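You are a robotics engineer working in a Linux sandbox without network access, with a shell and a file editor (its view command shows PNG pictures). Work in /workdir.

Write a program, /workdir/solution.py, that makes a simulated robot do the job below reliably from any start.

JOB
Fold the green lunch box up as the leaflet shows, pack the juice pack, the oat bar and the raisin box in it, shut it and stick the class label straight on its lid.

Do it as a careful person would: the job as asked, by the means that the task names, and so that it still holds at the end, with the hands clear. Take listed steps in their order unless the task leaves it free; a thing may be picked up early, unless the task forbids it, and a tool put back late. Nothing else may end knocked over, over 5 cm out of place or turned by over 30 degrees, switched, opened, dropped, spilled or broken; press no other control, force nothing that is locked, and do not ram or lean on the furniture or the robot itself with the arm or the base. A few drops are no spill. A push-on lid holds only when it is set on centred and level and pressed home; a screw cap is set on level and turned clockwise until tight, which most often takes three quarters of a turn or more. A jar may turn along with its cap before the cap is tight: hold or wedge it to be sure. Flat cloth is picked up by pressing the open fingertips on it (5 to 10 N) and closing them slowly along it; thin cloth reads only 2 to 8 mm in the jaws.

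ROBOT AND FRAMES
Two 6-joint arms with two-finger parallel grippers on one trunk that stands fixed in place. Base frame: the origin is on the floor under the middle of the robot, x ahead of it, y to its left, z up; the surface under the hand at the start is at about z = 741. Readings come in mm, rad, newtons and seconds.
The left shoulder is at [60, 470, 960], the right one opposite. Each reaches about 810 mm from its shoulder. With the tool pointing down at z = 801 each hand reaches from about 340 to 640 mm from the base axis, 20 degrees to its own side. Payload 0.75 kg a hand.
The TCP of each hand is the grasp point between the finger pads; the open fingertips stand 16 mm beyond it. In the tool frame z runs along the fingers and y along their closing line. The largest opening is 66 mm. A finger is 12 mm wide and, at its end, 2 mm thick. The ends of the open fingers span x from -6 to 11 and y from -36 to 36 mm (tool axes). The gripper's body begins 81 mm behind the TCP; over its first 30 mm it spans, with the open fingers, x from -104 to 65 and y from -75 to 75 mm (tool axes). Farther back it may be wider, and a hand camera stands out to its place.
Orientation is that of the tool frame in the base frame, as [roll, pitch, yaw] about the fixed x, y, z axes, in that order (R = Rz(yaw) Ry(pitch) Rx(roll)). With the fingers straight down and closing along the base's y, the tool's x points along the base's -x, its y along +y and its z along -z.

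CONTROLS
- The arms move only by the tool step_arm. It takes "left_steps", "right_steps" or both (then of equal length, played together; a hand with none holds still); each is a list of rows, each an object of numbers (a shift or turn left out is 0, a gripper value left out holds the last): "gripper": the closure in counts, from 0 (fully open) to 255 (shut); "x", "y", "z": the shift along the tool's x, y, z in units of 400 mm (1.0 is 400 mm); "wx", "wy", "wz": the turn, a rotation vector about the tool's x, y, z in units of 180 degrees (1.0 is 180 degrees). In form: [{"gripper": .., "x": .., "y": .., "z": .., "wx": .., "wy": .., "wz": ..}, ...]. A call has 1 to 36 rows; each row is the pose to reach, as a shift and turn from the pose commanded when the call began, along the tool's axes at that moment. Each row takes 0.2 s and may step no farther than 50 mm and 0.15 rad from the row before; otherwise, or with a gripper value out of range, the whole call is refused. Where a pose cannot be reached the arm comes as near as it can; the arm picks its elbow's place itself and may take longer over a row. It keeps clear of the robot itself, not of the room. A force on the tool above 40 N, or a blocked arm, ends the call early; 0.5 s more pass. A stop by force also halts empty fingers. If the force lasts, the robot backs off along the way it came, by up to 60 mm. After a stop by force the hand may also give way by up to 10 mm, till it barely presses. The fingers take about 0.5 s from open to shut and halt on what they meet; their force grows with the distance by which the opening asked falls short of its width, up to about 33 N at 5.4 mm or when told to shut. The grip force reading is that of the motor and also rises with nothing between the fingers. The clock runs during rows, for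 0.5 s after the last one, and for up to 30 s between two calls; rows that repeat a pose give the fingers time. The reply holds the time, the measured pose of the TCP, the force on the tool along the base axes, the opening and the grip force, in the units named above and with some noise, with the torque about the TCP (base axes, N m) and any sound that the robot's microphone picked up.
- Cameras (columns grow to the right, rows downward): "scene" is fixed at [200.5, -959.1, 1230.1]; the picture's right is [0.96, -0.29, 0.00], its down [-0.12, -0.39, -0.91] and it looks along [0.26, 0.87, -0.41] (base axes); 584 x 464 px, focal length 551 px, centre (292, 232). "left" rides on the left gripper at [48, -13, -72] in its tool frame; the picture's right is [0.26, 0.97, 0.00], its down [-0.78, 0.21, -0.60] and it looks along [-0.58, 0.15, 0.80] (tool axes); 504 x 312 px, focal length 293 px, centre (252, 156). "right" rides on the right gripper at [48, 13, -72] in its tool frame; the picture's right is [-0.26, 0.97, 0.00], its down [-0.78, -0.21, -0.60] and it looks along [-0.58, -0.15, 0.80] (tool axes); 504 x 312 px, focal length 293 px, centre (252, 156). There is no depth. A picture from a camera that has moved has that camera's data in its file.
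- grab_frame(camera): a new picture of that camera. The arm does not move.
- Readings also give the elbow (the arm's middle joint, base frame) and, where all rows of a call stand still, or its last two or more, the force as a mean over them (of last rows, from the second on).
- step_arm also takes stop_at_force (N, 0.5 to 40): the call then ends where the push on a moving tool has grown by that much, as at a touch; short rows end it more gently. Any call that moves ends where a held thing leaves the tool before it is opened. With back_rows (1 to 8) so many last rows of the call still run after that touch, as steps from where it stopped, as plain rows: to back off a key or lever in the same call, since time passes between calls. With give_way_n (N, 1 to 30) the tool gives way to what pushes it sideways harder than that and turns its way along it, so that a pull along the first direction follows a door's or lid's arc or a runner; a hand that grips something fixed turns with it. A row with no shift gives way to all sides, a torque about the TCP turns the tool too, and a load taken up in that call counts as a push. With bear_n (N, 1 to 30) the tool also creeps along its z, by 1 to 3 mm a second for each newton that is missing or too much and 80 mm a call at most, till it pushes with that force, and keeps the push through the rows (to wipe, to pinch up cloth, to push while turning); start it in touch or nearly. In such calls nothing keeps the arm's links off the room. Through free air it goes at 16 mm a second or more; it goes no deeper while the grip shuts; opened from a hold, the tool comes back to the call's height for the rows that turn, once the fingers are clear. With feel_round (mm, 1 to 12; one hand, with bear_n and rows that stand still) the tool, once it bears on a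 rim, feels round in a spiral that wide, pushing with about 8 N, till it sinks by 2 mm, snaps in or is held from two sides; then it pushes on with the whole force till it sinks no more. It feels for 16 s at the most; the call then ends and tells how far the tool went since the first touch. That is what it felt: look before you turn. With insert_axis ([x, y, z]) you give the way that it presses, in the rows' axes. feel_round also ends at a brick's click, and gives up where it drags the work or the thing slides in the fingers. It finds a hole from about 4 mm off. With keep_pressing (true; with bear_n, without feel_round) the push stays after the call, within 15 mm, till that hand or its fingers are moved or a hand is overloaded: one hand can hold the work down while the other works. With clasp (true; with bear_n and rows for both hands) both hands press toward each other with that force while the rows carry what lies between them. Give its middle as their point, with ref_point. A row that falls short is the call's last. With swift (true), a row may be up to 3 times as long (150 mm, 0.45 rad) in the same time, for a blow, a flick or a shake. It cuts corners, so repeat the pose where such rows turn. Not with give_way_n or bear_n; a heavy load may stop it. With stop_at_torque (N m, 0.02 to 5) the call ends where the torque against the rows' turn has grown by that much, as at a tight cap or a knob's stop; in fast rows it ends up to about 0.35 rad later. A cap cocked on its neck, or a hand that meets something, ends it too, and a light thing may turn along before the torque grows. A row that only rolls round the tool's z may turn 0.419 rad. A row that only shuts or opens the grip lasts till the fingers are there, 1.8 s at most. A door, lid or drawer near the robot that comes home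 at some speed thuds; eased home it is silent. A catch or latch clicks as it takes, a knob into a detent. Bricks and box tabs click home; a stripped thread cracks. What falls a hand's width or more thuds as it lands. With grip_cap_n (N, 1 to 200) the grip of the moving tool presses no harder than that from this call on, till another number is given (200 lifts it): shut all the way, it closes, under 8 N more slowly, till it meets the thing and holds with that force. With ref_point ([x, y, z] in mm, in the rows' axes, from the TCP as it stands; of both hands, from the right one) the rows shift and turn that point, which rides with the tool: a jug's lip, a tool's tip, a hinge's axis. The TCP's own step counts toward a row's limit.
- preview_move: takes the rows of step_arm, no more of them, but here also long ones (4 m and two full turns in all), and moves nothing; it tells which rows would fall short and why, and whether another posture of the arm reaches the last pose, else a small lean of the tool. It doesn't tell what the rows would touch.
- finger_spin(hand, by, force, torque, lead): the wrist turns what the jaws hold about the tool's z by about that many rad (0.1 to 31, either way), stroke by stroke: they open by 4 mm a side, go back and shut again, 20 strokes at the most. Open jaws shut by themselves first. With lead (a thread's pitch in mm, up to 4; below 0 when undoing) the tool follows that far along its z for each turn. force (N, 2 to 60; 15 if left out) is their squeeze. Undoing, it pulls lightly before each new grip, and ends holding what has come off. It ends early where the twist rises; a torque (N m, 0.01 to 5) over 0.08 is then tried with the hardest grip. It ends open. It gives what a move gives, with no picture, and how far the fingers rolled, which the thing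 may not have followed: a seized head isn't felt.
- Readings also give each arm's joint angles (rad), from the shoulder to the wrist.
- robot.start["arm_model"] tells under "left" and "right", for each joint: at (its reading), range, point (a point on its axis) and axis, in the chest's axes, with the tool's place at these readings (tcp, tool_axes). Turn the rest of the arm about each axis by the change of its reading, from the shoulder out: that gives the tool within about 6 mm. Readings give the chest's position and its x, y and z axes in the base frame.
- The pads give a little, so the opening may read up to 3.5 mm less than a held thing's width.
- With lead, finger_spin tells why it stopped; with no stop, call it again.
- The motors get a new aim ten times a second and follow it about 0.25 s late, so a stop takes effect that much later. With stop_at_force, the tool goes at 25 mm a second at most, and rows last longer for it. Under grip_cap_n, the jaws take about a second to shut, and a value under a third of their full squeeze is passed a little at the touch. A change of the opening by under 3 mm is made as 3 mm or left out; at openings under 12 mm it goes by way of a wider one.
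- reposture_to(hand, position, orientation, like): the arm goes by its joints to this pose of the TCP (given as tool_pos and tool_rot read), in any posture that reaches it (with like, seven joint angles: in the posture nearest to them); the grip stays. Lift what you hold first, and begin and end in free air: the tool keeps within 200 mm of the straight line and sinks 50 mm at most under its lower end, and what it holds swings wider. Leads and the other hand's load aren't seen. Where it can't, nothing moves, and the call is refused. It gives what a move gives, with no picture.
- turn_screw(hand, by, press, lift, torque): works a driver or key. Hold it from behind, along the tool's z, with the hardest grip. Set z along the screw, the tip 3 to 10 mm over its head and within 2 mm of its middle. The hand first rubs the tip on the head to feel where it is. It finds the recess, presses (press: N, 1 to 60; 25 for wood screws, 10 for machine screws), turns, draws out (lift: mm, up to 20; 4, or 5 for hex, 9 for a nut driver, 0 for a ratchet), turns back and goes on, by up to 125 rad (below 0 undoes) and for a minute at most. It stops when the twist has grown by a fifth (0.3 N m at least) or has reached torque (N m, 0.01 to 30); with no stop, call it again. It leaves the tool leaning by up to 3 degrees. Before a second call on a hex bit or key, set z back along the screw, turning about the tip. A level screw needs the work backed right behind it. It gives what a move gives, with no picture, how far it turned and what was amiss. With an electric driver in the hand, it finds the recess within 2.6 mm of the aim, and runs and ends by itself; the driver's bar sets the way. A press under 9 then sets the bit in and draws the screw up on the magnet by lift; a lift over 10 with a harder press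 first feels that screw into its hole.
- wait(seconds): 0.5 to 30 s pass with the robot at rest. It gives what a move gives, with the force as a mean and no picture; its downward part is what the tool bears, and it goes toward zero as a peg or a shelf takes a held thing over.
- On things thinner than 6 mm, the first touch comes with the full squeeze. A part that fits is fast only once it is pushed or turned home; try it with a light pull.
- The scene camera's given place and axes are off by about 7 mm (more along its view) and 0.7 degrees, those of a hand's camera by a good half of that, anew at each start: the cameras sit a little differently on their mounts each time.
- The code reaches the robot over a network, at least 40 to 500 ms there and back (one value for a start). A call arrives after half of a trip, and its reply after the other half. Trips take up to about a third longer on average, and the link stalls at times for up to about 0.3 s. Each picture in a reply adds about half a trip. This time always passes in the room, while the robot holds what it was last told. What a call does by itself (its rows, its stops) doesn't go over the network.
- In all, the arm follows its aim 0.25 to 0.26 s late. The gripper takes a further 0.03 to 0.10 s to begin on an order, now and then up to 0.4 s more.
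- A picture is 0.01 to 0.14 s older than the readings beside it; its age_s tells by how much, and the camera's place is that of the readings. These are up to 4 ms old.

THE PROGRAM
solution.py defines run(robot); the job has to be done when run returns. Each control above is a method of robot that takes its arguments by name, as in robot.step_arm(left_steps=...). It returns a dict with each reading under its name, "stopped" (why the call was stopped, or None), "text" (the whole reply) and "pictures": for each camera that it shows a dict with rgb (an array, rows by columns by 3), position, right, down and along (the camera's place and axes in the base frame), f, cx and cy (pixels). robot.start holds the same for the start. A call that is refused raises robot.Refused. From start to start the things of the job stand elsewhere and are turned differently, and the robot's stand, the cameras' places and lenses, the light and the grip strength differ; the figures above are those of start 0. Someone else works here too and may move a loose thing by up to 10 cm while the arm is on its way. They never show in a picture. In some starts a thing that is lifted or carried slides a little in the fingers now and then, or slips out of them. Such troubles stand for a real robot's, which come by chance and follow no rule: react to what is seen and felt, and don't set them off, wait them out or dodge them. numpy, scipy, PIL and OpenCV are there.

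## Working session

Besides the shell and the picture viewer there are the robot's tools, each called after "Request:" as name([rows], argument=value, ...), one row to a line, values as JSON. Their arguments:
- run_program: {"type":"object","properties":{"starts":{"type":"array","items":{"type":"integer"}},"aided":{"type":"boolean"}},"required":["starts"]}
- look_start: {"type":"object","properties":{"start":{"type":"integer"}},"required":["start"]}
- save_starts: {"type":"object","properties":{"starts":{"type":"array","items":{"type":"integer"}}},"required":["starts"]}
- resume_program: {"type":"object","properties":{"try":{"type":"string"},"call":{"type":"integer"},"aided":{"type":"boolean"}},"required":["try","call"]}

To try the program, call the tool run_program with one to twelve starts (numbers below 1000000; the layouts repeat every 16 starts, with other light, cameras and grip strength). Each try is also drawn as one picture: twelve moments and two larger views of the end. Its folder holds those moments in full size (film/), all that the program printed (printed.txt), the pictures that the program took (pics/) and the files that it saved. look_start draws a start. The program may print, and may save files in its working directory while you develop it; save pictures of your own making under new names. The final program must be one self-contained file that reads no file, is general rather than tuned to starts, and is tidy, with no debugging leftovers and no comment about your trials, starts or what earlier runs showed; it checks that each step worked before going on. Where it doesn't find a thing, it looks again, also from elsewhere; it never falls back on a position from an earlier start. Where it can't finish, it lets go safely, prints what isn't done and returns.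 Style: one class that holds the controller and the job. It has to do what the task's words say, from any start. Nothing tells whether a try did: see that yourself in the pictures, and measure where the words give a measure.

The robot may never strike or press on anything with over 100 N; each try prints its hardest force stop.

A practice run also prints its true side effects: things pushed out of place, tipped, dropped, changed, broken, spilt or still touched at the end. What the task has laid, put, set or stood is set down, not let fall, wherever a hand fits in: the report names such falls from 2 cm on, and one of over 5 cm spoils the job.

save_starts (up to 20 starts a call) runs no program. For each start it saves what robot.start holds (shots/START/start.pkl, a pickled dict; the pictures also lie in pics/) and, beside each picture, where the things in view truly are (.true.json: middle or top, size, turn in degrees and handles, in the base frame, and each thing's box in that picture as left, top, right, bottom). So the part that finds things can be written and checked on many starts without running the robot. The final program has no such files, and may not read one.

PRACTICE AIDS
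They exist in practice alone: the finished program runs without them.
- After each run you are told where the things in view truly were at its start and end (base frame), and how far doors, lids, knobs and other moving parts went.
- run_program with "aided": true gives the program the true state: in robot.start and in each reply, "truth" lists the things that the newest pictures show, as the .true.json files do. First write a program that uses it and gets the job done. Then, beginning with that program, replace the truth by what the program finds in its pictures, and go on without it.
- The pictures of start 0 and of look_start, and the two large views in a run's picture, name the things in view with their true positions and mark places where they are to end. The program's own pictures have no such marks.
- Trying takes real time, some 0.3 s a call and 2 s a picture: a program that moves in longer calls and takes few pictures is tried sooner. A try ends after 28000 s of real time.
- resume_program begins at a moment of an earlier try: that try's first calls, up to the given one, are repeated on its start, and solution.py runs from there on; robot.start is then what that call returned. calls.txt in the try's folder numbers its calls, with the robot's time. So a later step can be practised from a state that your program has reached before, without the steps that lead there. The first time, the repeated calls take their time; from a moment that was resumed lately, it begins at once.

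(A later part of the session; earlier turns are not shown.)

View /tmp/m.png

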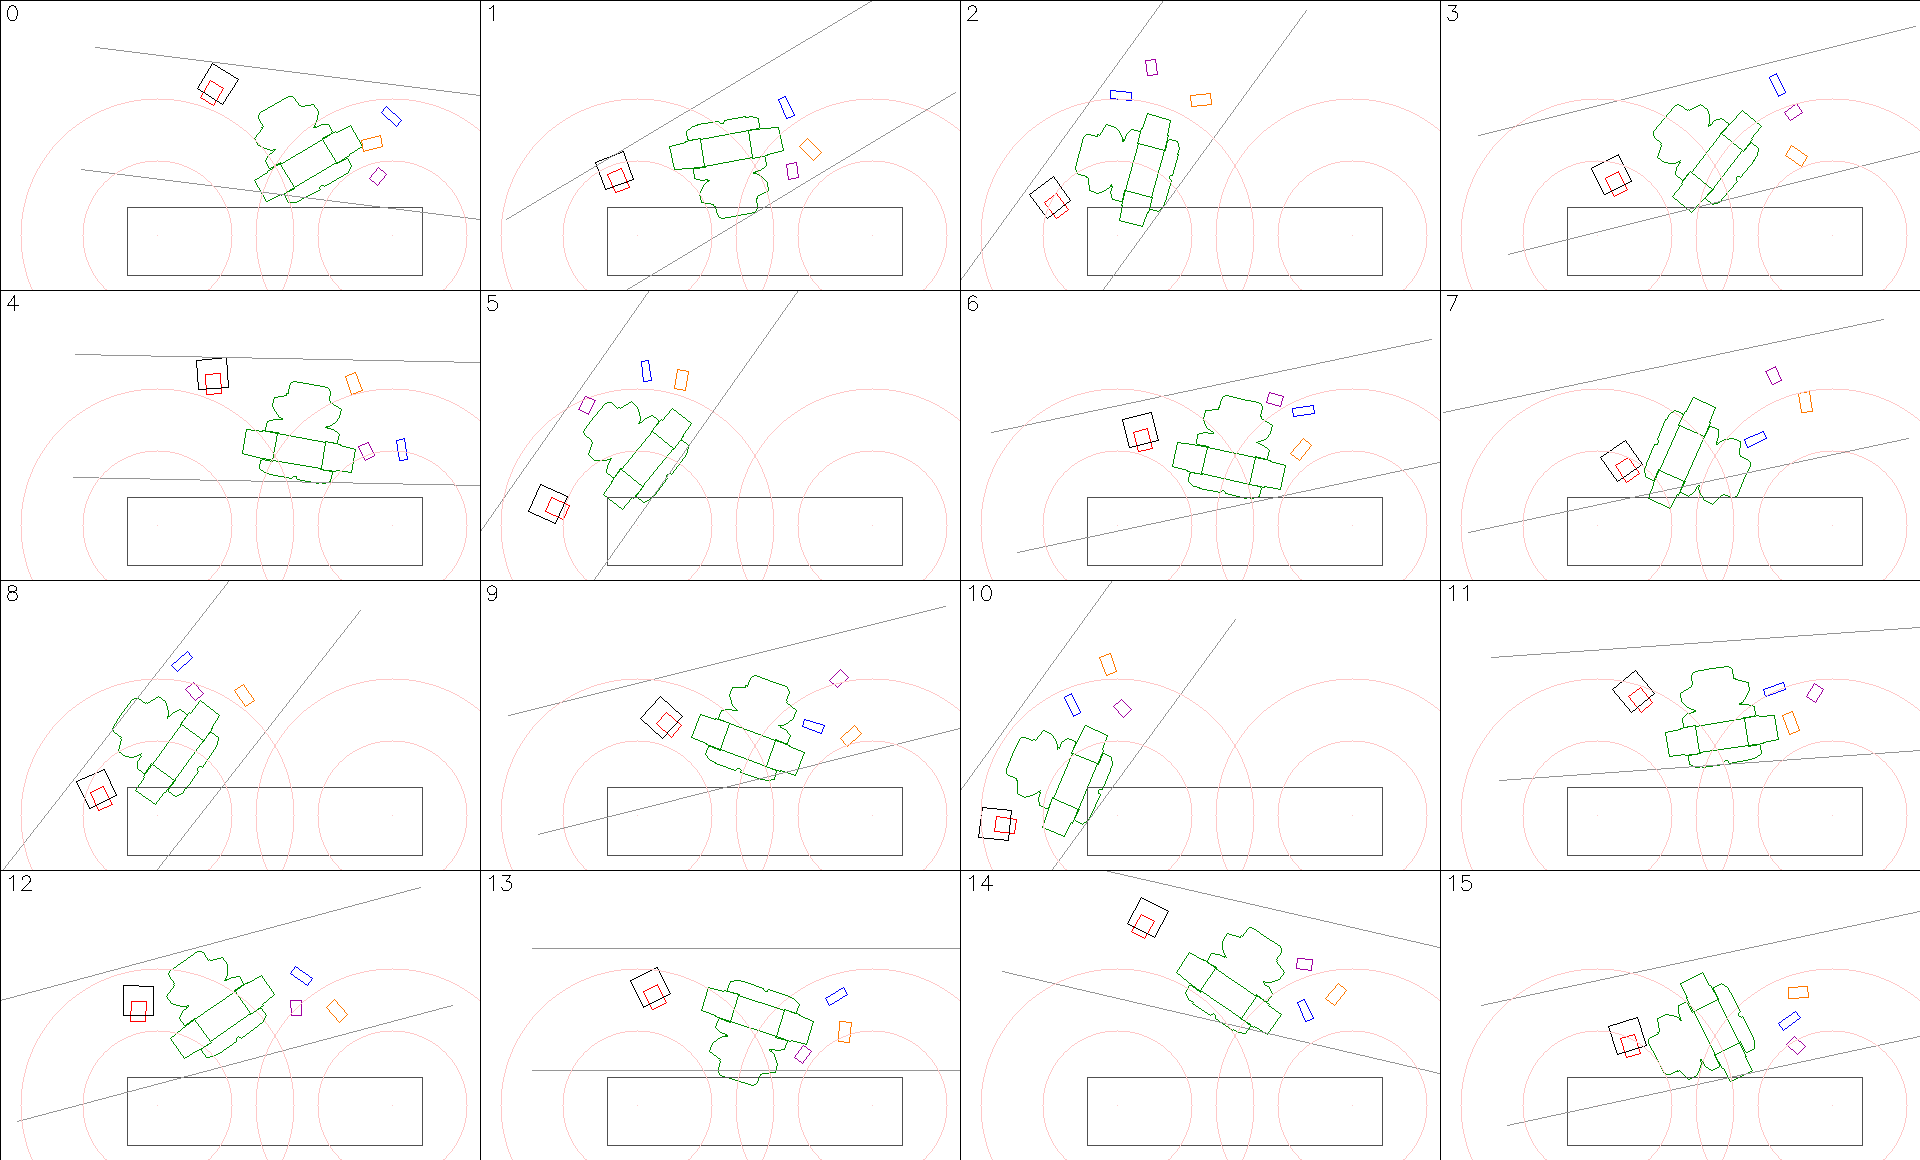

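```bash
cd /workdir; ls; ls dev dev/src; wc -l dev/src/* dev/*.py; cat dev/src/00_head.py
```

```text
dev
pics
runs
shots
solution.py
start0
dev:
build.py
core.py
ed.py
fit0.py
fit1.py
fit2.py
fr.py
fr2.py
fr3.py
fr4.py
fr5.py
harness.py
hull.py
last_test.py
lay.py
lib0.py
lib1.py
lib2.py
mock.py
mont.py
o.sh
ov.py
show.sh
src

dev/src:
00_head.py
10_arm.py
20_world.py
30_sight.py
40_plan.py
50_survey.py
60_fold.py
   198 dev/src/00_head.py
   153 dev/src/10_arm.py
   110 dev/src/20_world.py
   245 dev/src/30_sight.py
   177 dev/src/40_plan.py
    24 dev/src/50_survey.py
   243 dev/src/60_fold.py
    10 dev/build.py
    39 dev/core.py
    25 dev/ed.py
    73 dev/fit0.py
    46 dev/fit1.py
    34 dev/fit2.py
    24 dev/fr.py
    18 dev/fr2.py
    17 dev/fr3.py
    17 dev/fr4.py
    19 dev/fr5.py
    91 dev/harness.py
    22 dev/hull.py
    54 dev/last_test.py
    29 dev/lay.py
    81 dev/lib0.py
    59 dev/lib1.py
    37 dev/lib2.py
    44 dev/mock.py
    14 dev/mont.py
    10 dev/ov.py
  1913 total
"""Folds the lunch box, packs it, shuts it and labels it.

Lengths are in mm, joint angles in rad, all other angles in degrees; poses are 4x4 matrices.
The box frame lies under the middle of the floor: x along the long side, y toward the lid, z up.
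"""
import contextlib
import itertools
from functools import partial
from types import SimpleNamespace

import cv2
import numpy as np
from numpy.linalg import inv, norm
from scipy.optimize import least_squares
from scipy.spatial import ConvexHull, cKDTree
from scipy.spatial.transform import Rotation

X, Y, Z = np.eye(3)
ORIGIN = np.zeros(3)


def vec(*values):
    return np.array(values, float)


def unit(v):
    return v / np.maximum(norm(v, axis=-1, keepdims=True), 1e-12)


def sin(degrees):
    return np.sin(np.radians(degrees))


def cos(degrees):
    return np.cos(np.radians(degrees))


def polar(radius, degrees):
    return radius * vec(cos(degrees), sin(degrees))


def wrap(angle, period=360):
    return (angle + period / 2) % period - period / 2


def bearing(v):
    return np.degrees(np.arctan2(v[1], v[0]))


def shift(v):
    pose = np.eye(4)
    pose[:3, 3] = v
    return pose


def turn(axis, degrees=1.0, about=ORIGIN):
    pose = np.eye(4)
    pose[:3, :3] = cv2.Rodrigues(np.radians(degrees) * axis)[0]
    pose[:3, 3] = about - pose[:3, :3] @ about
    return pose


def frame(origin, z, y):
    """The pose with this origin and z axis whose y axis is as near to y as can be."""
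    z = unit(z)
    y = unit(y - z * (y @ z))
    pose = shift(origin)
    pose[:3, :3] = np.c_[np.cross(y, z), y, z]
    return pose


def apply(pose, points):
    return points @ pose[:3, :3].T + pose[:3, 3]


def turn_between(a, b):
    """Rotation vector (degrees, in the axes of a) that takes pose a to pose b."""
    return np.degrees(cv2.Rodrigues(a[:3, :3].T @ b[:3, :3])[0].ravel())


def blend(a, b, share):
    pose = a @ turn(turn_between(a, b), share)
    pose[:3, 3] += share * (b[:3, 3] - a[:3, 3])
    return pose


def corners(xs, ys, zs):
    return np.array(list(itertools.product(xs, ys, zs)), float)


def spread(low, high, spacing):
    return np.linspace(low, high, int(np.ceil(abs(high - low) / spacing)) + 1)


def through(*keys, spacing=6.0):
    """Rows of numbers that run through the key rows in even steps."""
    keys = np.array(keys, float)
    return np.vstack([keys[:1]] + [np.linspace(a, b, int(np.abs(b - a).max() / spacing) + 2)[1:] for a, b in zip(keys, keys[1:])])


def solid(points, spacing=12.0):
    """A convex body: its corners, its bounding planes and a cloud of points on its surface."""
    hull = ConvexHull(points)
    cloud = []
    for a, b, c in points[hull.simplices]:
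        n = int(np.ceil(max(norm(b - a), norm(c - a), norm(c - b)) / spacing))
        i, j = np.triu_indices(n + 1)
        cloud.append(a + np.outer(i, b - a) / n + np.outer(n - j, c - a) / n)
    cloud = np.vstack([points] + cloud)
    kept = np.unique(np.round(cloud / (0.7 * spacing)), axis=0, return_index=True)[1]
    return SimpleNamespace(corners=points, planes=np.unique(hull.equations.round(3), axis=0), cloud=cloud[kept])


def choices(**options):
    """All combinations of the options, those of the earliest values first."""
    picks = sorted(itertools.product(*(range(len(v)) for v in options.values())), key=sum)
    return [{name: values[i] for (name, values), i in zip(options.items(), pick)} for pick in picks]


# The arms.
HANDS = ('left', 'right')
SHOULDER = {'left': vec(60.1, 470, 960.1), 'right': vec(60.1, -470, 960.1)}
JOINT_SIGN = {'left': vec(-1, 1, 1, -1, 1, -1), 'right': np.ones(6)}
UPPER_ARM, ELBOW_OFFSET, FOREARM, HAND = 305.8, 0.1962, 300.0, 199.8
JOINT_LOW = vec(-2.2, -1.7, 0.42, -2.98, -1.77, -2.98)
JOINT_HIGH = vec(2.2, 1.2, 3.0, 2.98, 2.15, 2.98)
SOFTNESS = vec(0, 2.89, 2.03, 15, 10, 40) / 1e6
JOINT_AXES = (2, 1, 1, 2, 1, 2)
PARKED = vec(0, -0.9, 2.45, 0, 1.0, 0)
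OPEN = 66.0
TIP = vec(2.5, 0, 16)
MOUNT = {hand: turn(Z, skew) @ frame(vec(50, 0, -73), vec(-0.597, 0, 0.802), -X) for hand, skew in zip(HANDS, (-15, 15))}

# The blank, lying flat: panel -> (parent, direction away from the crease, crease's distance, outline for x >= 0).
CARD = 3.0
MIDDLE_PANELS = {
    'floor': (None, Y, 0, [(97, -54), (97, 54)]),
    'front': ('floor', -Y, 54, [(0, -101), (5.5, -102.5), (9.5, -106.5), (11, -112.7), (96.5, -112.7), (96.5, -54)]),
    'back': ('floor', Y, 54, [(96.5, 54), (96.5, 113.3)]),
    'lid': ('back', Y, 112, [(88.5, 112), (88.5, 218.5)]),
    'flap': ('lid', Y, 216.5, [(82.8, 216.5), (82.6, 254.1), (77, 264.9), (65.8, 271.3)]),
}
SIDE_PANELS = {
    'front ear': ('front', X, 95, [(95, -110.6), (120.7, -109.1), (145.7, -95), (145.8, -61.5), (141, -56.7), (95, -58.1)]),
    'back ear': ('back', X, 95, [(95, 58.1), (141, 56.7), (145.8, 61.5), (145.7, 95), (120.7, 109.1), (95, 110.6)]),
    'outer': ('floor', X, 98.2, [(98.2, -56), (158, -55.3), (158, 55.3), (98.2, 56)]),
    'top': ('outer', X, 156.2, [(156.2, -51.5), (163, -51.3), (163, 51.3), (156.2, 51.5)]),
    'inner': ('top', X, 163, [(163, -51.3), (221, -48.2), (221, 48.2), (163, 51.3)]),
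    'wing': ('lid', X, 87, [(87, 115.1), (102.1, 120.5), (112.3, 128), (122.8, 139), (136.9, 160.6), (136.9, 194.8), (87, 212.7)]),
}
SIDES = {'left': -1, 'right': 1}
INNER, OUTER = 1, -1

# The food: size, and the hue (0 to 180) of the wrapper.
FOOD = {'juice pack': (vec(45, 78, 30), 10), 'oat bar': (vec(32, 84, 17), 107), 'raisin box': (vec(42, 60, 18), 138)}

# The estimate: the box's place on the table, its creases, then a block of errors for each camera.
BOX_X, BOX_Y, TABLE, YAW, TIPPED = range(5)
PLACE = [BOX_X, BOX_Y, YAW]
CREASES = slice(5, 21)
BLOCK = {'left': 21, 'right': 34, 'scene': 47}
STATES = 60


class Setback(Exception):
    """A step did not go as it should."""


class Slipped(Setback):
    """What the fingers held has left them."""


class LunchBoxJob:
    """The controller of both arms, what is known of the scene, and the steps of the job."""

    def __init__(self, robot):
        self.robot = robot
        self.reply = robot.start
        self.random = np.random.default_rng(0)
        self.aim = {hand: self.read_joints(hand) for hand in HANDS}
        self.command = {hand: self.read_pose(hand) for hand in HANDS}
        self.friction = {hand: np.zeros(6) for hand in HANDS}
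        self.opening = {hand: OPEN for hand in HANDS}
        self.hand = 'left'
        self.workers = list(HANDS)
        self.load = []
        self.push = 0.0
        self.adrift = set()
        self.build_robot()
        self.build_blank()
        self.things = {}
        self.casts = {camera: [] for camera in BLOCK}
        self.state = np.zeros(STATES)
        self.state[TABLE] = 741
        arm = [2.0] * 6 + [0.4] * 3 + [3.0] * 3 + [0.7]
        scene = [1e-3] * 6 + [0.7] * 3 + [6.0, 6.0, 12.0, 0.7]
        self.covariance = np.diag(np.r_[30, 30, 8, 8, 0.01, [0.3] * 16, arm, arm, scene] ** 2)
```

```bash
cd /workdir; cat dev/src/10_arm.py dev/src/20_world.py
```

```text
    # ---- Kinematics and motion ----

    @staticmethod
    def links(hand, q):
        """Poses of the waist, upper arm, forearm, rolled forearm, wrist and tool."""
        q = np.degrees(q)
        offset = np.degrees(ELBOW_OFFSET)
        waist = shift(SHOULDER[hand]) @ turn(Z, q[0])
        upper = waist @ turn(Y, q[1] + offset)
        fore = upper @ shift(UPPER_ARM * Z) @ turn(Y, q[2] - offset)
        rolled = fore @ shift(FOREARM * Z) @ turn(Z, q[3])
        wrist = rolled @ turn(Y, q[4])
        return waist, upper, fore, rolled, wrist, wrist @ shift(HAND * Z) @ turn(Z, q[5])

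    def forward(self, hand, q):
        return self.links(hand, q)[-1]

    @staticmethod
    def inverse(hand, poses, bend):
        """Joint angles for each pose, with the wrist bent down (bend = 1) or up (-1)."""
        poses = np.asarray(poses)
        x, y, z = np.moveaxis(poses[..., :3, 3] - HAND * poses[..., :3, 2] - SHOULDER[hand], -1, 0)
        waist = np.arctan2(y, x)
        elbow = np.arccos(np.clip((x * x + y * y + z * z - UPPER_ARM ** 2 - FOREARM ** 2) / (2 * UPPER_ARM * FOREARM), -1, 1))
        shoulder = np.arctan2(np.hypot(x, y), z) - np.arctan2(FOREARM * np.sin(elbow), UPPER_ARM + FOREARM * np.cos(elbow))
        x, y, z = np.moveaxis(poses[..., :3, :3], (-2, -1), (0, 1))
        x, y = x * np.cos(waist) + y * np.sin(waist), y * np.cos(waist) - x * np.sin(waist)
        x, z = x * np.cos(shoulder + elbow) - z * np.sin(shoulder + elbow), z * np.cos(shoulder + elbow) + x * np.sin(shoulder + elbow)
        return np.stack([waist, shoulder - ELBOW_OFFSET, elbow + ELBOW_OFFSET, np.arctan2(bend * y[2], bend * x[2]),
                         bend * np.arccos(np.clip(z[2], -1, 1)), np.arctan2(bend * z[1], -bend * z[0])], -1)

    @staticmethod
    def joint_room(qs):
        """How far (rad) a run of postures keeps from the joints' ends, from a straight wrist and from a jump."""
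        room = np.minimum(np.minimum(qs - JOINT_LOW, JOINT_HIGH - qs), np.abs(qs[..., 4:5]) - 0.2).min((-2, -1))
        return np.minimum(room, 0.8 - np.abs(np.diff(qs, axis=-2)).max((-2, -1), initial=0))

    @staticmethod
    def lag(q, direction):
        """How far the soft joints stay behind their aim, by friction and by the arm's weight."""
        _, upper, fore, rolled, _, tool = LunchBoxJob.links('left', np.r_[0, q[1:]])
        hand = np.cross(tool[:3, :3] @ vec(-10, 0, 85), -0.00736 * Z)
        elbow = hand[1] + 0.01128 * (rolled[0, 3] - fore[0, 3])
        shoulder = elbow + 0.0207 * (fore[0, 3] - upper[0, 3])
        sag = vec(0, 2.89 * shoulder, 2.03 * elbow, 15 * hand @ fore[:3, 2], 10 * hand @ rolled[:3, 1], 40 * hand @ tool[:3, 2])
        return (direction * vec(2.5, 3.6 + 1.5 * abs(shoulder), 5.5, 2.5, 4, 2.5) - sag) / 1000

    def offsets(self, hand):
        """The true joint angles less their readings."""
        return np.radians(self.state[BLOCK[hand]:BLOCK[hand] + 6])

    def read_pose(self, hand):
        pose = shift(self.reply[hand + '_tool_pos'])
        pose[:3, :3] = Rotation.from_euler('xyz', self.reply[hand + '_tool_rot']).as_matrix()
        return pose

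    def read_joints(self, hand):
        return np.delete(np.array(self.reply[hand + '_joint angles'], float), 2) * JOINT_SIGN[hand]

    def posture(self, hand):
        return self.read_joints(hand) + self.offsets(hand)

    def tool(self):
        """Where the working hand truly is."""
        return self.forward(self.hand, self.posture(self.hand))

    def width(self):
        return self.reply[self.hand + '_gripper_width']

    def reposture(self, hand, q):
        pose = self.forward(hand, q)
        self.reply = self.robot.reposture_to(
            hand=hand, position=pose[:3, 3].tolist(), like=np.insert(q * JOINT_SIGN[hand], 2, 0).tolist(),
            orientation=Rotation.from_matrix(pose[:3, :3]).as_euler('xyz').tolist())
        self.command[hand], self.aim[hand] = pose, self.read_joints(hand)
        self.adrift.discard(hand)

    def drive(self, hand, qs, openings, **options):
        """Runs a hand through postures (as read), one a row, aiming ahead by the joints' lag."""
        poses = []
        for q in qs:
            self.friction[hand] = np.clip(self.friction[hand] + (q - self.aim[hand]) / 0.001, -1, 1)
            self.aim[hand] = q
            poses.append(self.forward(hand, q + self.lag(q, self.friction[hand])))
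        poses, openings = self.rows([(self.command[hand], self.opening[hand])] + list(zip(poses, openings)),
                                    *(1 + 2 * options.get('swift', False)) * vec(49, 8.4))
        openings = self.in_steps(self.opening[hand], openings)
        for first in range(0, len(poses), 36):
            base, rows = self.command[hand], []
            for pose, opening in zip(poses[first:first + 36], openings[first:]):
                values = np.r_[apply(inv(base), pose[:3, 3]) / 400, turn_between(base, pose) / 180,
                               np.clip(255 * (1 - opening / OPEN), 0, 255)]
                rows.append(dict(zip(('x', 'y', 'z', 'wx', 'wy', 'wz', 'gripper'), values.tolist())))
            self.reply = self.robot.step_arm(**{hand + '_steps': rows}, **options)
            self.command[hand], self.opening[hand] = pose, opening
            if self.reply['stopped']:
                self.command[hand], self.aim[hand] = self.read_pose(hand), self.read_joints(hand)
                self.push = 0.0
                self.adrift.add(hand)
                raise (Slipped if 'left the tool' in self.reply['stopped'] else Setback)(self.reply['stopped'])

    @staticmethod
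    def rows(waypoints, stride=32.0, swing=6.0):
        """Cuts the way between (pose, opening) waypoints into rows; the first waypoint is left out."""
        poses, openings = [], []
        for (a, wide_a), (b, wide_b) in zip(waypoints, waypoints[1:]):
            n = int(np.ceil(max(norm(b[:3, 3] - a[:3, 3]) / stride, norm(turn_between(a, b)) / swing,
                                abs(wide_b - wide_a) / min(stride, 22), 0.01)))
            for share in np.arange(1, n + 1) / n:
                poses.append(blend(a, b, share))
                openings.append(wide_a + share * (wide_b - wide_a))
        return poses, openings

    def move(self, waypoints, stride=32.0, swing=6.0, dwell=0, push=0.0, **options):
        """Moves the working hand through (true pose, opening) waypoints; by the last it presses down with push (N)."""
        hand = self.hand
        q = self.aim[hand] + self.offsets(hand)
        q -= self.push * self.give(q)
        poses, openings = self.rows([(self.forward(hand, q), self.opening[hand])] + list(waypoints), stride, swing)
        qs = self.inverse(hand, poses + poses[-1:] * dwell, np.sign(q[4]))
        if self.joint_room(np.vstack([q, qs])) < -0.1:
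            raise Setback('the hand cannot follow the way')
        qs += [force * self.give(q) for q, force in zip(qs, np.linspace(push and self.push, push, len(qs) + 1)[1:])]
        self.push = push
        self.drive(hand, qs - self.offsets(hand), openings + openings[-1:] * dwell, **options)

    def settle(self, waypoint, tolerance=1.0):
        """Takes out what is left of the servo error at a waypoint in free air."""
        for _ in range(4):
            if np.abs(apply(self.tool(), TIP) - apply(waypoint[0], TIP)).max() < tolerance:
                return
            self.aim[self.hand] = self.read_joints(self.hand)
            self.move([waypoint])

    def give(self, q):
        """How far the joints yield to one newton on the fingertips from below."""
        links = self.links(self.hand, q)
        tip = apply(links[-1], TIP)
        return SOFTNESS * [np.cross(tip - link[:3, 3], -Z) @ link[:3, axis] for link, axis in zip(links, JOINT_AXES)]

    @staticmethod
    def in_steps(present, openings):
        """The gripper makes no change under 3 mm, so it is led to its last opening in larger ones."""
        result = [openings[-1]]
        for opening in openings[-2::-1]:
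            change = opening - result[0]
            result.insert(0, result[0] if abs(change) < 1.7 else result[0] + np.sign(change) * max(abs(change), 3.3))
        for i, opening in enumerate(result):
            if abs(opening - present) >= 3 or opening in (0, OPEN):
                break
            result[i] = present
        return result

    # ---- The shapes of the robot, the box and the other things ----

    def build_robot(self):
        finger = np.vstack([corners((-2.4, 7.4), (0, 2), (16,)), corners((-26, 38), (5, 27), (-42, -70))])
        self.fingers = {side: solid(finger * vec(1, side, 1)) for side in (-1, 1)}
        self.gripper = [solid(corners((-22, 28), (-75, 75), (-100, -68))),
                        solid(corners((-40, 30), (-32, 32), (-200, -95))),
                        solid(np.array([(x, y, z) for y in (-24, 24) for x, z in
                                        ((-40, -136), (-40, -118), (-63, -96), (-105, -113), (-94, -138))], float))]
        self.lens = {hand: solid(corners((33, 65), (y - 14, y + 14), (-92, -64))) for hand, y in zip(HANDS, (-13, 13))}
        self.upper_arm = solid(corners((-65, 35), (-40, 40), (140, UPPER_ARM + 25)), 25)
        self.forearm = solid(corners((-28, 28), (-36, 36), (-FOREARM, 22)), 25)
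        self.plate = solid(corners((-100, 172), (-592, 592), (790, 836)), 18)
        self.pedestal = solid(corners((-75, 75), (-75, 75), (-125, 20)), 25)

    def build_blank(self):
        self.panels = {}
        for name, (parent, out, distance, half) in MIDDLE_PANELS.items():
            self.add_panel(name, parent, out, distance, half + [(-x, y) for x, y in half[::-1] if x])
        for side, sign in SIDES.items():
            for name, (parent, out, distance, outline) in SIDE_PANELS.items():
                parent = parent if parent in MIDDLE_PANELS else f'{side} {parent}'
                self.add_panel(f'{side} {name}', parent, sign * out, distance, [(sign * x, y) for x, y in outline[::sign]])
        for name, panel in self.panels.items():
            joined = [other for key, other in self.panels.items() if key == panel.parent or other.parent == name]
            panel.cut = np.array([all(cv2.pointPolygonTest(other.outline, tuple(point[:2]), False) < 0 for other in joined)
                                  for point in panel.rim + 2.5 * panel.outward])

    def add_panel(self, name, parent, out, distance, outline):
        flat = np.c_[outline, np.zeros(len(outline))]
        rim, outward = [], []
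        for a, b in zip(flat, np.roll(flat, -1, axis=0)):
            for share in spread(0, 1, 5 / norm(b - a))[1:-1]:
                rim.append(a + share * (b - a))
                outward.append(np.cross(unit(b - a), Z))
        index = CREASES.start + len(self.panels) - 1
        self.panels[name] = SimpleNamespace(
            parent=parent, index=index, chain=self.panels[parent].chain + [index] if parent else [],
            out=out, axis=np.cross(out, Z), pivot=out * distance + CARD / 2 * Z, length=(flat @ out).max() - distance,
            outline=np.float32(outline), rim=np.array(rim), outward=np.array(outward),
            body=solid(np.vstack([flat, flat + CARD * Z]), 10))

    def angle(self, name):
        return self.state[self.panels[name].index]

    def bent(self, angles):
        """The estimate with some creases at other angles."""
        state = self.state.copy()
        for name, angle in angles.items():
            state[self.panels[name].index] = angle
        return state

    def panel_poses(self, state=None):
        """For each panel, the pose that takes it from the flat blank to where it is."""
        state = self.state if state is None else state
        poses = {}
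        for name, panel in self.panels.items():
            if panel.parent:
                poses[name] = poses[panel.parent] @ turn(panel.axis, state[panel.index], panel.pivot)
            else:
                poses[name] = self.footing(state) @ turn(-X, state[TIPPED], self.panels['back'].pivot)
        return poses

    def footing(self, state=None):
        """The box frame as it is with the floor on the table."""
        state = self.state if state is None else state
        return shift(state[:3]) @ turn(Z, state[YAW])

    def box_bodies(self, state=None, without=()):
        return [(self.panels[name].body, pose) for name, pose in self.panel_poses(state).items() if name not in without]

    def arm_bodies(self, hand, q, opening=None):
        """The lens, the gripper and the arm, and with an opening the fingers too."""
        _, upper, _, rolled, _, tool = self.links(hand, q)
        bodies = [(body, tool) for body in [self.lens[hand]] + self.gripper] + [(self.forearm, rolled), (self.upper_arm, upper)]
        if opening is not None:
            bodies += [(body, tool @ shift(side * opening / 2 * Y)) for side, body in self.fingers.items()]
        return bodies

    def room_bodies(self, without=()):
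        """The robot's stand and all things but the box."""
        return [(self.plate, np.eye(4))] + [(thing.body, thing.pose) for name, thing in self.things.items() if name not in without]

    @staticmethod
    def cloud(bodies):
        return np.vstack([apply(pose, body.cloud) for body, pose in bodies])

    @staticmethod
    def gap(bodies, points, enough=30.0):
        """The least distance, up to enough, from the points to the bodies; below zero inside them."""
        for body, pose in bodies:
            local = (points - pose[:3, 3]) @ pose[:3, :3]
            near = local[((local > body.corners.min(0) - abs(enough)) & (local < body.corners.max(0) + abs(enough))).all(1)]
            if len(near):
                enough = min(enough, (near @ body.planes[:, :3].T + body.planes[:, 3]).max(1).min())
        return enough

    @staticmethod
    def hidden(eye, points, bodies, margin=0.0):
        """Which of the points lie behind one of the bodies, grown by a margin."""
        result = np.zeros(len(points), bool)
        for body, pose in bodies:
            normals = body.planes[:, :3] @ pose[:3, :3].T
            height = (normals @ (eye - pose[:3, 3]) + body.planes[:, 3] - margin)[:, None]
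            rate = normals @ (points - eye).T
            crossing = -height / np.where(rate == 0, 1e-9, rate)
            enter = np.where(rate < 0, crossing, 0).max(0, initial=0)
            result |= enter < np.where(rate >= 0, crossing, 1).min(0, initial=1)
        return result
```

```bash
cd /workdir; cat dev/src/30_sight.py
```

```text
    # ---- Seeing: one Kalman estimate of the box, the joint offsets and the cameras' mounts ----

    def snap(self, camera):
        return self.prepare(camera, self.robot.grab_frame(camera=camera)['pictures'][camera])

    def prepare(self, camera, picture):
        """A picture with its colours balanced, and what is needed to draw the scene into it."""
        rgb = cv2.GaussianBlur(np.float32(picture['rgb']), (0, 0), 0.7)
        grey = rgb[(rgb.min(2) > 50) & (rgb.max(2) < 245) & (rgb[..., 1] < 1.12 * rgb[..., 0]) & (rgb.min(2) > 0.6 * rgb.max(2))]
        if len(grey) > 10000:
            self.casts[camera].append(np.median(grey / grey[:, 1:2], axis=0))
        rgb /= np.median(self.casts[camera] or [np.ones(3)], axis=0)
        red, green, blue = np.moveaxis(rgb, 2, 0)
        excess = np.minimum(green - red, 3 * (green - blue))
        card = np.clip((excess / (green + 8) - 0.06) / 0.28, 0, 1)
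        mount = frame(np.array(picture['position'], float), np.array(picture['along']), np.array(picture['down']))
        joints = {hand: self.read_joints(hand) for hand in HANDS}
        if camera in HANDS:
            mount = inv(self.forward(camera, joints[camera])) @ mount
        return SimpleNamespace(
            camera=camera, rgb=rgb, excess=excess, card=card, mount=mount, joints=joints, jitter=np.zeros(6),
            vote=(2 * card - 1) * np.clip((rgb.max(2) - 30) / 25, 0, 1), focal=picture['f'],
            centre=vec(picture['cx'], picture['cy']) - 0.5, widths={hand: self.reply[hand + '_gripper_width'] for hand in HANDS})

    def eye(self, view, state=None):
        """The camera's true pose and focal length."""
        errors = (self.state if state is None else state)[BLOCK[view.camera]:][:13]
        mount = errors[6:12] + view.jitter
        pose = view.mount @ shift(mount[3:]) @ turn(mount[:3])
        if view.camera in HANDS:
            pose = self.forward(view.camera, view.joints[view.camera] + np.radians(errors[:6])) @ pose
        return pose, view.focal * (1 + errors[12] / 100)

    def project(self, view, points, state=None):
        pose, focal = self.eye(view, state)
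        local = (points - pose[:3, 3]) @ pose[:3, :3]
        return view.centre + focal * local[..., :2] / np.maximum(local[..., 2:], 1.0)

    def on_level(self, view, pixels, height):
        """The points at this height that the pixels show."""
        pose, focal = self.eye(view)
        rays = np.insert((pixels - view.centre) / focal, 2, 1, axis=-1) @ pose[:3, :3].T
        return pose[:3, 3] + rays * (height - pose[2, 3]) / np.minimum(rays[..., 2:], -1e-3)

    @staticmethod
    def sample(image, pixels):
        pixels = np.float32(pixels)
        return cv2.remap(image, pixels[..., 0], pixels[..., 1], cv2.INTER_LINEAR)

    @staticmethod
    def in_picture(view, pixels, border=4):
        return ((pixels > border) & (pixels < np.array(view.card.shape[::-1]) - 1 - border)).all(-1)

    def screened(self, view, points, state=None, without=()):
        """Which points the robot or the other things may hide in this view."""
        state = self.state if state is None else state
        eye = self.eye(view, state)[0][:3, 3]
        result = self.hidden(eye, points, self.room_bodies(without), 4)
        for hand in HANDS:
            q = view.joints[hand] + np.radians(state[BLOCK[hand]:][:6])
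            bodies = self.arm_bodies(hand, q, view.widths[hand])
            if hand == view.camera:
                result |= self.hidden(eye, points, bodies[-2:], 2.5)
            else:
                result |= self.hidden(eye, points, bodies + [(self.pedestal, shift(SHOULDER[hand]))], 8)
        return result

    def edges(self, view, state, names):
        """Points on those rims of the panels' green faces that stand out, with their pixels and normals in the picture."""
        eye = self.eye(view, state)[0][:3, 3]
        poses = self.panel_poses(state)
        parts = []
        for name in names:
            panel, pose = self.panels[name], poses[name]
            inside = apply(inv(pose), eye)[2] > CARD / 2
            used = panel.cut | (not inside and abs(state[panel.index]) > 45) & (panel.outward @ panel.out < -0.99)
            outward = panel.outward[used] @ pose[:3, :3].T
            moved_by = np.zeros((used.sum(), STATES))
            moved_by[:, list(range(CREASES.start)) + panel.chain] = 1
            near, far = (apply(pose, panel.rim[used] + face * CARD * Z) for face in (inside, not inside))
            parts.append((near, far, outward, np.cross(outward, pose[:3, 2]), moved_by))
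        points, far, outward, along, moved_by = (np.vstack(part) for part in zip(*parts))
        pixels, behind, inner, ahead = self.project(view, np.array([points, far, points - 25 * outward, points + along]), state)
        normals = unit(ahead - pixels)[:, ::-1] * (1, -1)
        depth = ((pixels - inner) * normals).sum(1)
        normals *= np.sign(depth)[:, None]
        distinct = self.sample(self.silhouette(view, state), (pixels + 3.5 * normals)[None])[0] == 0
        distinct |= ((behind - pixels) * normals).sum(1) > 1.2
        kept = np.flatnonzero(distinct & self.in_picture(view, pixels) & (np.abs(depth) > 3) & (norm(points - eye, axis=1) > 45))
        both = np.vstack([points[kept], points[kept] - outward[kept] * 75 / np.abs(depth[kept, None])])
        covered = self.hidden(eye, both + 0.5 * unit(eye - both), self.box_bodies(state)).reshape(2, -1).any(0)
        kept = kept[~covered & ~self.screened(view, points[kept], state)]
        weights = np.minimum(1, norm(ahead - pixels, axis=1))
        return points[kept], pixels[kept], normals[kept], weights[kept], moved_by[kept]

    def silhouette(self, view, state):
        mask = np.zeros(view.card.shape, np.uint8)
        for body, pose in self.box_bodies(state):
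            pixels = np.clip(self.project(view, apply(pose, body.corners), state), -4000, 4000)
            cv2.fillConvexPoly(mask, cv2.convexHull(np.int32(np.round(4 * pixels))), 1, shift=2)
        return mask

    def match(self, view, pixels, normals, scale):
        """How far along each normal the green ends, and how clearly."""
        steps = np.arange(-8, 9)
        lines = pixels[:, None] + scale * steps[:, None] * normals[:, None]
        card = self.sample(view.card, lines)
        drop = (card[:, :-3] + card[:, 1:-2] - card[:, 2:-1] - card[:, 3:]) / 2 * self.in_picture(view, lines[:, 3:], 0)
        places = steps[1:-2] + 0.5
        if scale > 1:
            drop *= self.sample(view.vote, lines)[:, 3:] < -0.5
        best = (drop / (1 + (places / 5) ** 2)).argmax(1)
        offsets = places[best]
        if scale == 1:
            fall = np.maximum(-np.diff(self.sample(view.excess, lines)), 1e-3) ** 2
            fall *= np.abs(steps[1:] - 0.5 - offsets[:, None]) <= 2
            offsets = (fall * (steps[1:] - 0.5)).sum(1) / fall.sum(1)
        return scale * offsets, drop[np.arange(len(best)), best]

    def twists(self, view, state):
        """For each entry of the estimate and of the view's jitter, the motion (turn, shift) that it stands for."""
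        twists = np.zeros((STATES + 6, 6))

        def about(axis, point):
            return np.radians(np.r_[axis, np.cross(point, axis)])

        twists[:3, 3:] = np.eye(3)
        twists[YAW] = about(Z, state[:3])
        for name, pose in self.panel_poses(state).items():
            panel, way = (self.panels['back'], -1) if name == 'floor' else (self.panels[name], 1)
            twists[self.panels[name].index] = about(way * pose[:3, :3] @ panel.axis, apply(pose, panel.pivot))
        first, pose = BLOCK[view.camera], self.eye(view, state)[0]
        if view.camera in HANDS:
            links = self.links(view.camera, view.joints[view.camera] + np.radians(state[first:first + 6]))
            twists[first:first + 6] = [about(link[:3, axis], link[:3, 3]) for link, axis in zip(links, JOINT_AXES)]
        twists[first + 6:first + 9] = [about(axis, pose[:3, 3]) for axis in pose[:3, :3].T]
        twists[first + 9:first + 12, 3:] = pose[:3, :3].T
        twists[STATES:] = twists[first + 6:first + 12]
        return twists

    def residuals(self, view, state, names, scale):
        """The misfit of the box's edges in pixels, their weights, and how the estimate moves them."""
        points, pixels, normals, weights, moved_by = self.edges(view, state, names)
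        if not len(points):
            return np.zeros(0), np.zeros(0), np.zeros((0, STATES + 6))
        offsets, clearness = self.match(view, pixels, normals, scale)
        weights = weights * (clearness > (0.5 if scale > 1 else 0.2))
        if scale > 1:
            weights *= self.sample(self.silhouette(view, state), (pixels + (8 + scale) * normals)[None])[0] == 0
        pose, focal = self.eye(view, state)
        slant = ((pixels - view.centre) * normals).sum(1)
        pull = np.c_[focal * normals, -slant] @ pose[:3, :3].T / ((points - pose[:3, 3]) @ pose[:3, 2])[:, None]
        moved_by[:, CREASES.stop:] = -1
        slopes = np.c_[np.cross(points, pull), pull] @ self.twists(view, state).T * np.c_[moved_by, -np.ones((len(points), 6))]
        slopes[:, BLOCK[view.camera] + 12] = slant / 100
        return offsets, weights, slopes

    def fit(self, views, state, scales, names):
        """Refines a guess against the views, from coarse to fine, held by what was known before."""
        size = STATES + 6 * len(views)
        known = np.diag(np.r_[np.zeros(STATES), np.tile([0.08] * 3 + [0.4] * 3, len(views)) ** -2.0])
        known[:STATES, :STATES] = inv(self.covariance)
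        before, guess = (np.r_[values, np.zeros(size - STATES)] for values in (self.state, state))
        for scale in scales:
            parts = []
            for i, view in enumerate(views):
                own = STATES + 6 * i + np.arange(6)
                view.jitter = guess[own]
                offsets, weights, slopes = self.residuals(view, guess[:STATES], names, scale)
                wide = np.zeros((len(offsets), size))
                wide[:, np.r_[:STATES, own]] = slopes
                parts.append((offsets, weights, wide))
            offsets, weights, slopes = (np.concatenate(part) for part in zip(*parts))
            step = np.zeros(size)
            for tolerance in (4, 2, 1, 1):
                trust = weights / (1 + ((offsets - slopes @ step) / (tolerance * scale)) ** 2) ** 2 / (1.5 * scale) ** 2
                information = known + slopes.T * trust @ slopes
                step = np.linalg.solve(information, slopes.T @ (trust * offsets) + known @ (before - guess))
            guess = guess + step
        return guess[:STATES], inv(information)[:STATES, :STATES]

    def agreement(self, view, state, names, tolerance=2.5):
        """The length of rim that should show, and how much of it does."""
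        _, pixels, normals, weights, _ = self.edges(view, state, names)
        if not len(pixels):
            return np.zeros(2)
        offsets, clearness = self.match(view, pixels, normals, 1)
        weights = weights * (self.sample(view.rgb, (pixels - 3 * normals)[None])[0].max(1) > 35)
        return vec(weights.sum(), weights @ (np.clip(clearness / 0.25, 0, 1) * np.exp(-0.5 * (offsets / tolerance) ** 2)))

    def likeness(self, views, state):
        """How well a guess explains the views, by area and by edges."""
        return sum((view.vote * self.silhouette(view, state)).sum() + self.agreement(view, state, self.panels) @ (-25, 60)
                   for view in views)

    def search(self, views, state, reach, yaws):
        """The place on the table, within reach of the guess, where the box covers most green."""
        state = state.copy()
        points = apply(inv(self.footing(state)), self.cloud(self.box_bodies(state)))
        points = points[self.random.choice(len(points), 300, replace=False)]
        for span, turns in ((reach, yaws), (reach / 8, np.arange(-8, 9, 2))):
            places = state[:3] + corners(*[np.linspace(-span, span, 25)] * 2, (0,))
            turns = state[YAW] + turns
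            scores = np.array([sum(self.sample(view.vote, self.project(view, places[:, None] + apply(turn(Z, yaw), points))).sum(1)
                                   for view in views) for yaw in turns])
            i, j = np.unravel_index(scores.argmax(), scores.shape)
            state[:3], state[YAW] = places[j], turns[i]
        return state

    def direction(self, *names):
        """The change of the estimate in which these creases move together."""
        return np.eye(STATES)[[self.panels[name].index for name in names]].sum(0)

    def loosen(self, slide=6.0, bend=2.0):
        """Allows for what a touch may have done to the box."""
        doubt = np.zeros(STATES)
        doubt[[BOX_X, BOX_Y, YAW]] = slide, slide, slide / 2
        doubt[TIPPED:CREASES.stop] = np.where(np.abs(self.state[TIPPED:CREASES.stop]) > 4, bend, bend / 2)
        self.covariance += np.diag(doubt ** 2)

    def observe(self, views, doubts=(), scales=(5, 2.5, 1, 1)):
        """Updates the estimate from the views. A doubt is (names of creases, lowest, highest angle) to scan over."""
        moving = {self.panels[name].index for names, _, _ in doubts for name in names}
        steady = [name for name, panel in self.panels.items() if not moving & set(panel.chain)]
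        for names, _, _ in doubts:
            self.covariance += 20 ** 2 * np.outer(self.direction(*names), self.direction(*names))
        for lost in (False, True):
            state = self.state
            if lost:
                self.loosen(slide=40)
                state = self.search(views, state, 130, np.arange(-40, 41, 8))
            if doubts:
                state = self.fit(views, state, scales[:-1], steady)[0]
            for names, low, high in list(doubts) * min(len(doubts), 2):
                change = self.direction(*names)
                guesses = [state + change * (angle - state[self.panels[names[0]].index]) for angle in spread(low, high, 3 / len(names))]
                state = max(guesses, key=lambda guess: self.likeness(views, guess))
            state, covariance = self.fit(views, state, scales, self.panels)
            expected, found = sum(self.agreement(view, state, self.panels) for view in views)
            self.quality = (expected, found)
            if found > max(0.6 * expected, 15):
                self.state, self.covariance = state, covariance
                return True
        return False
```

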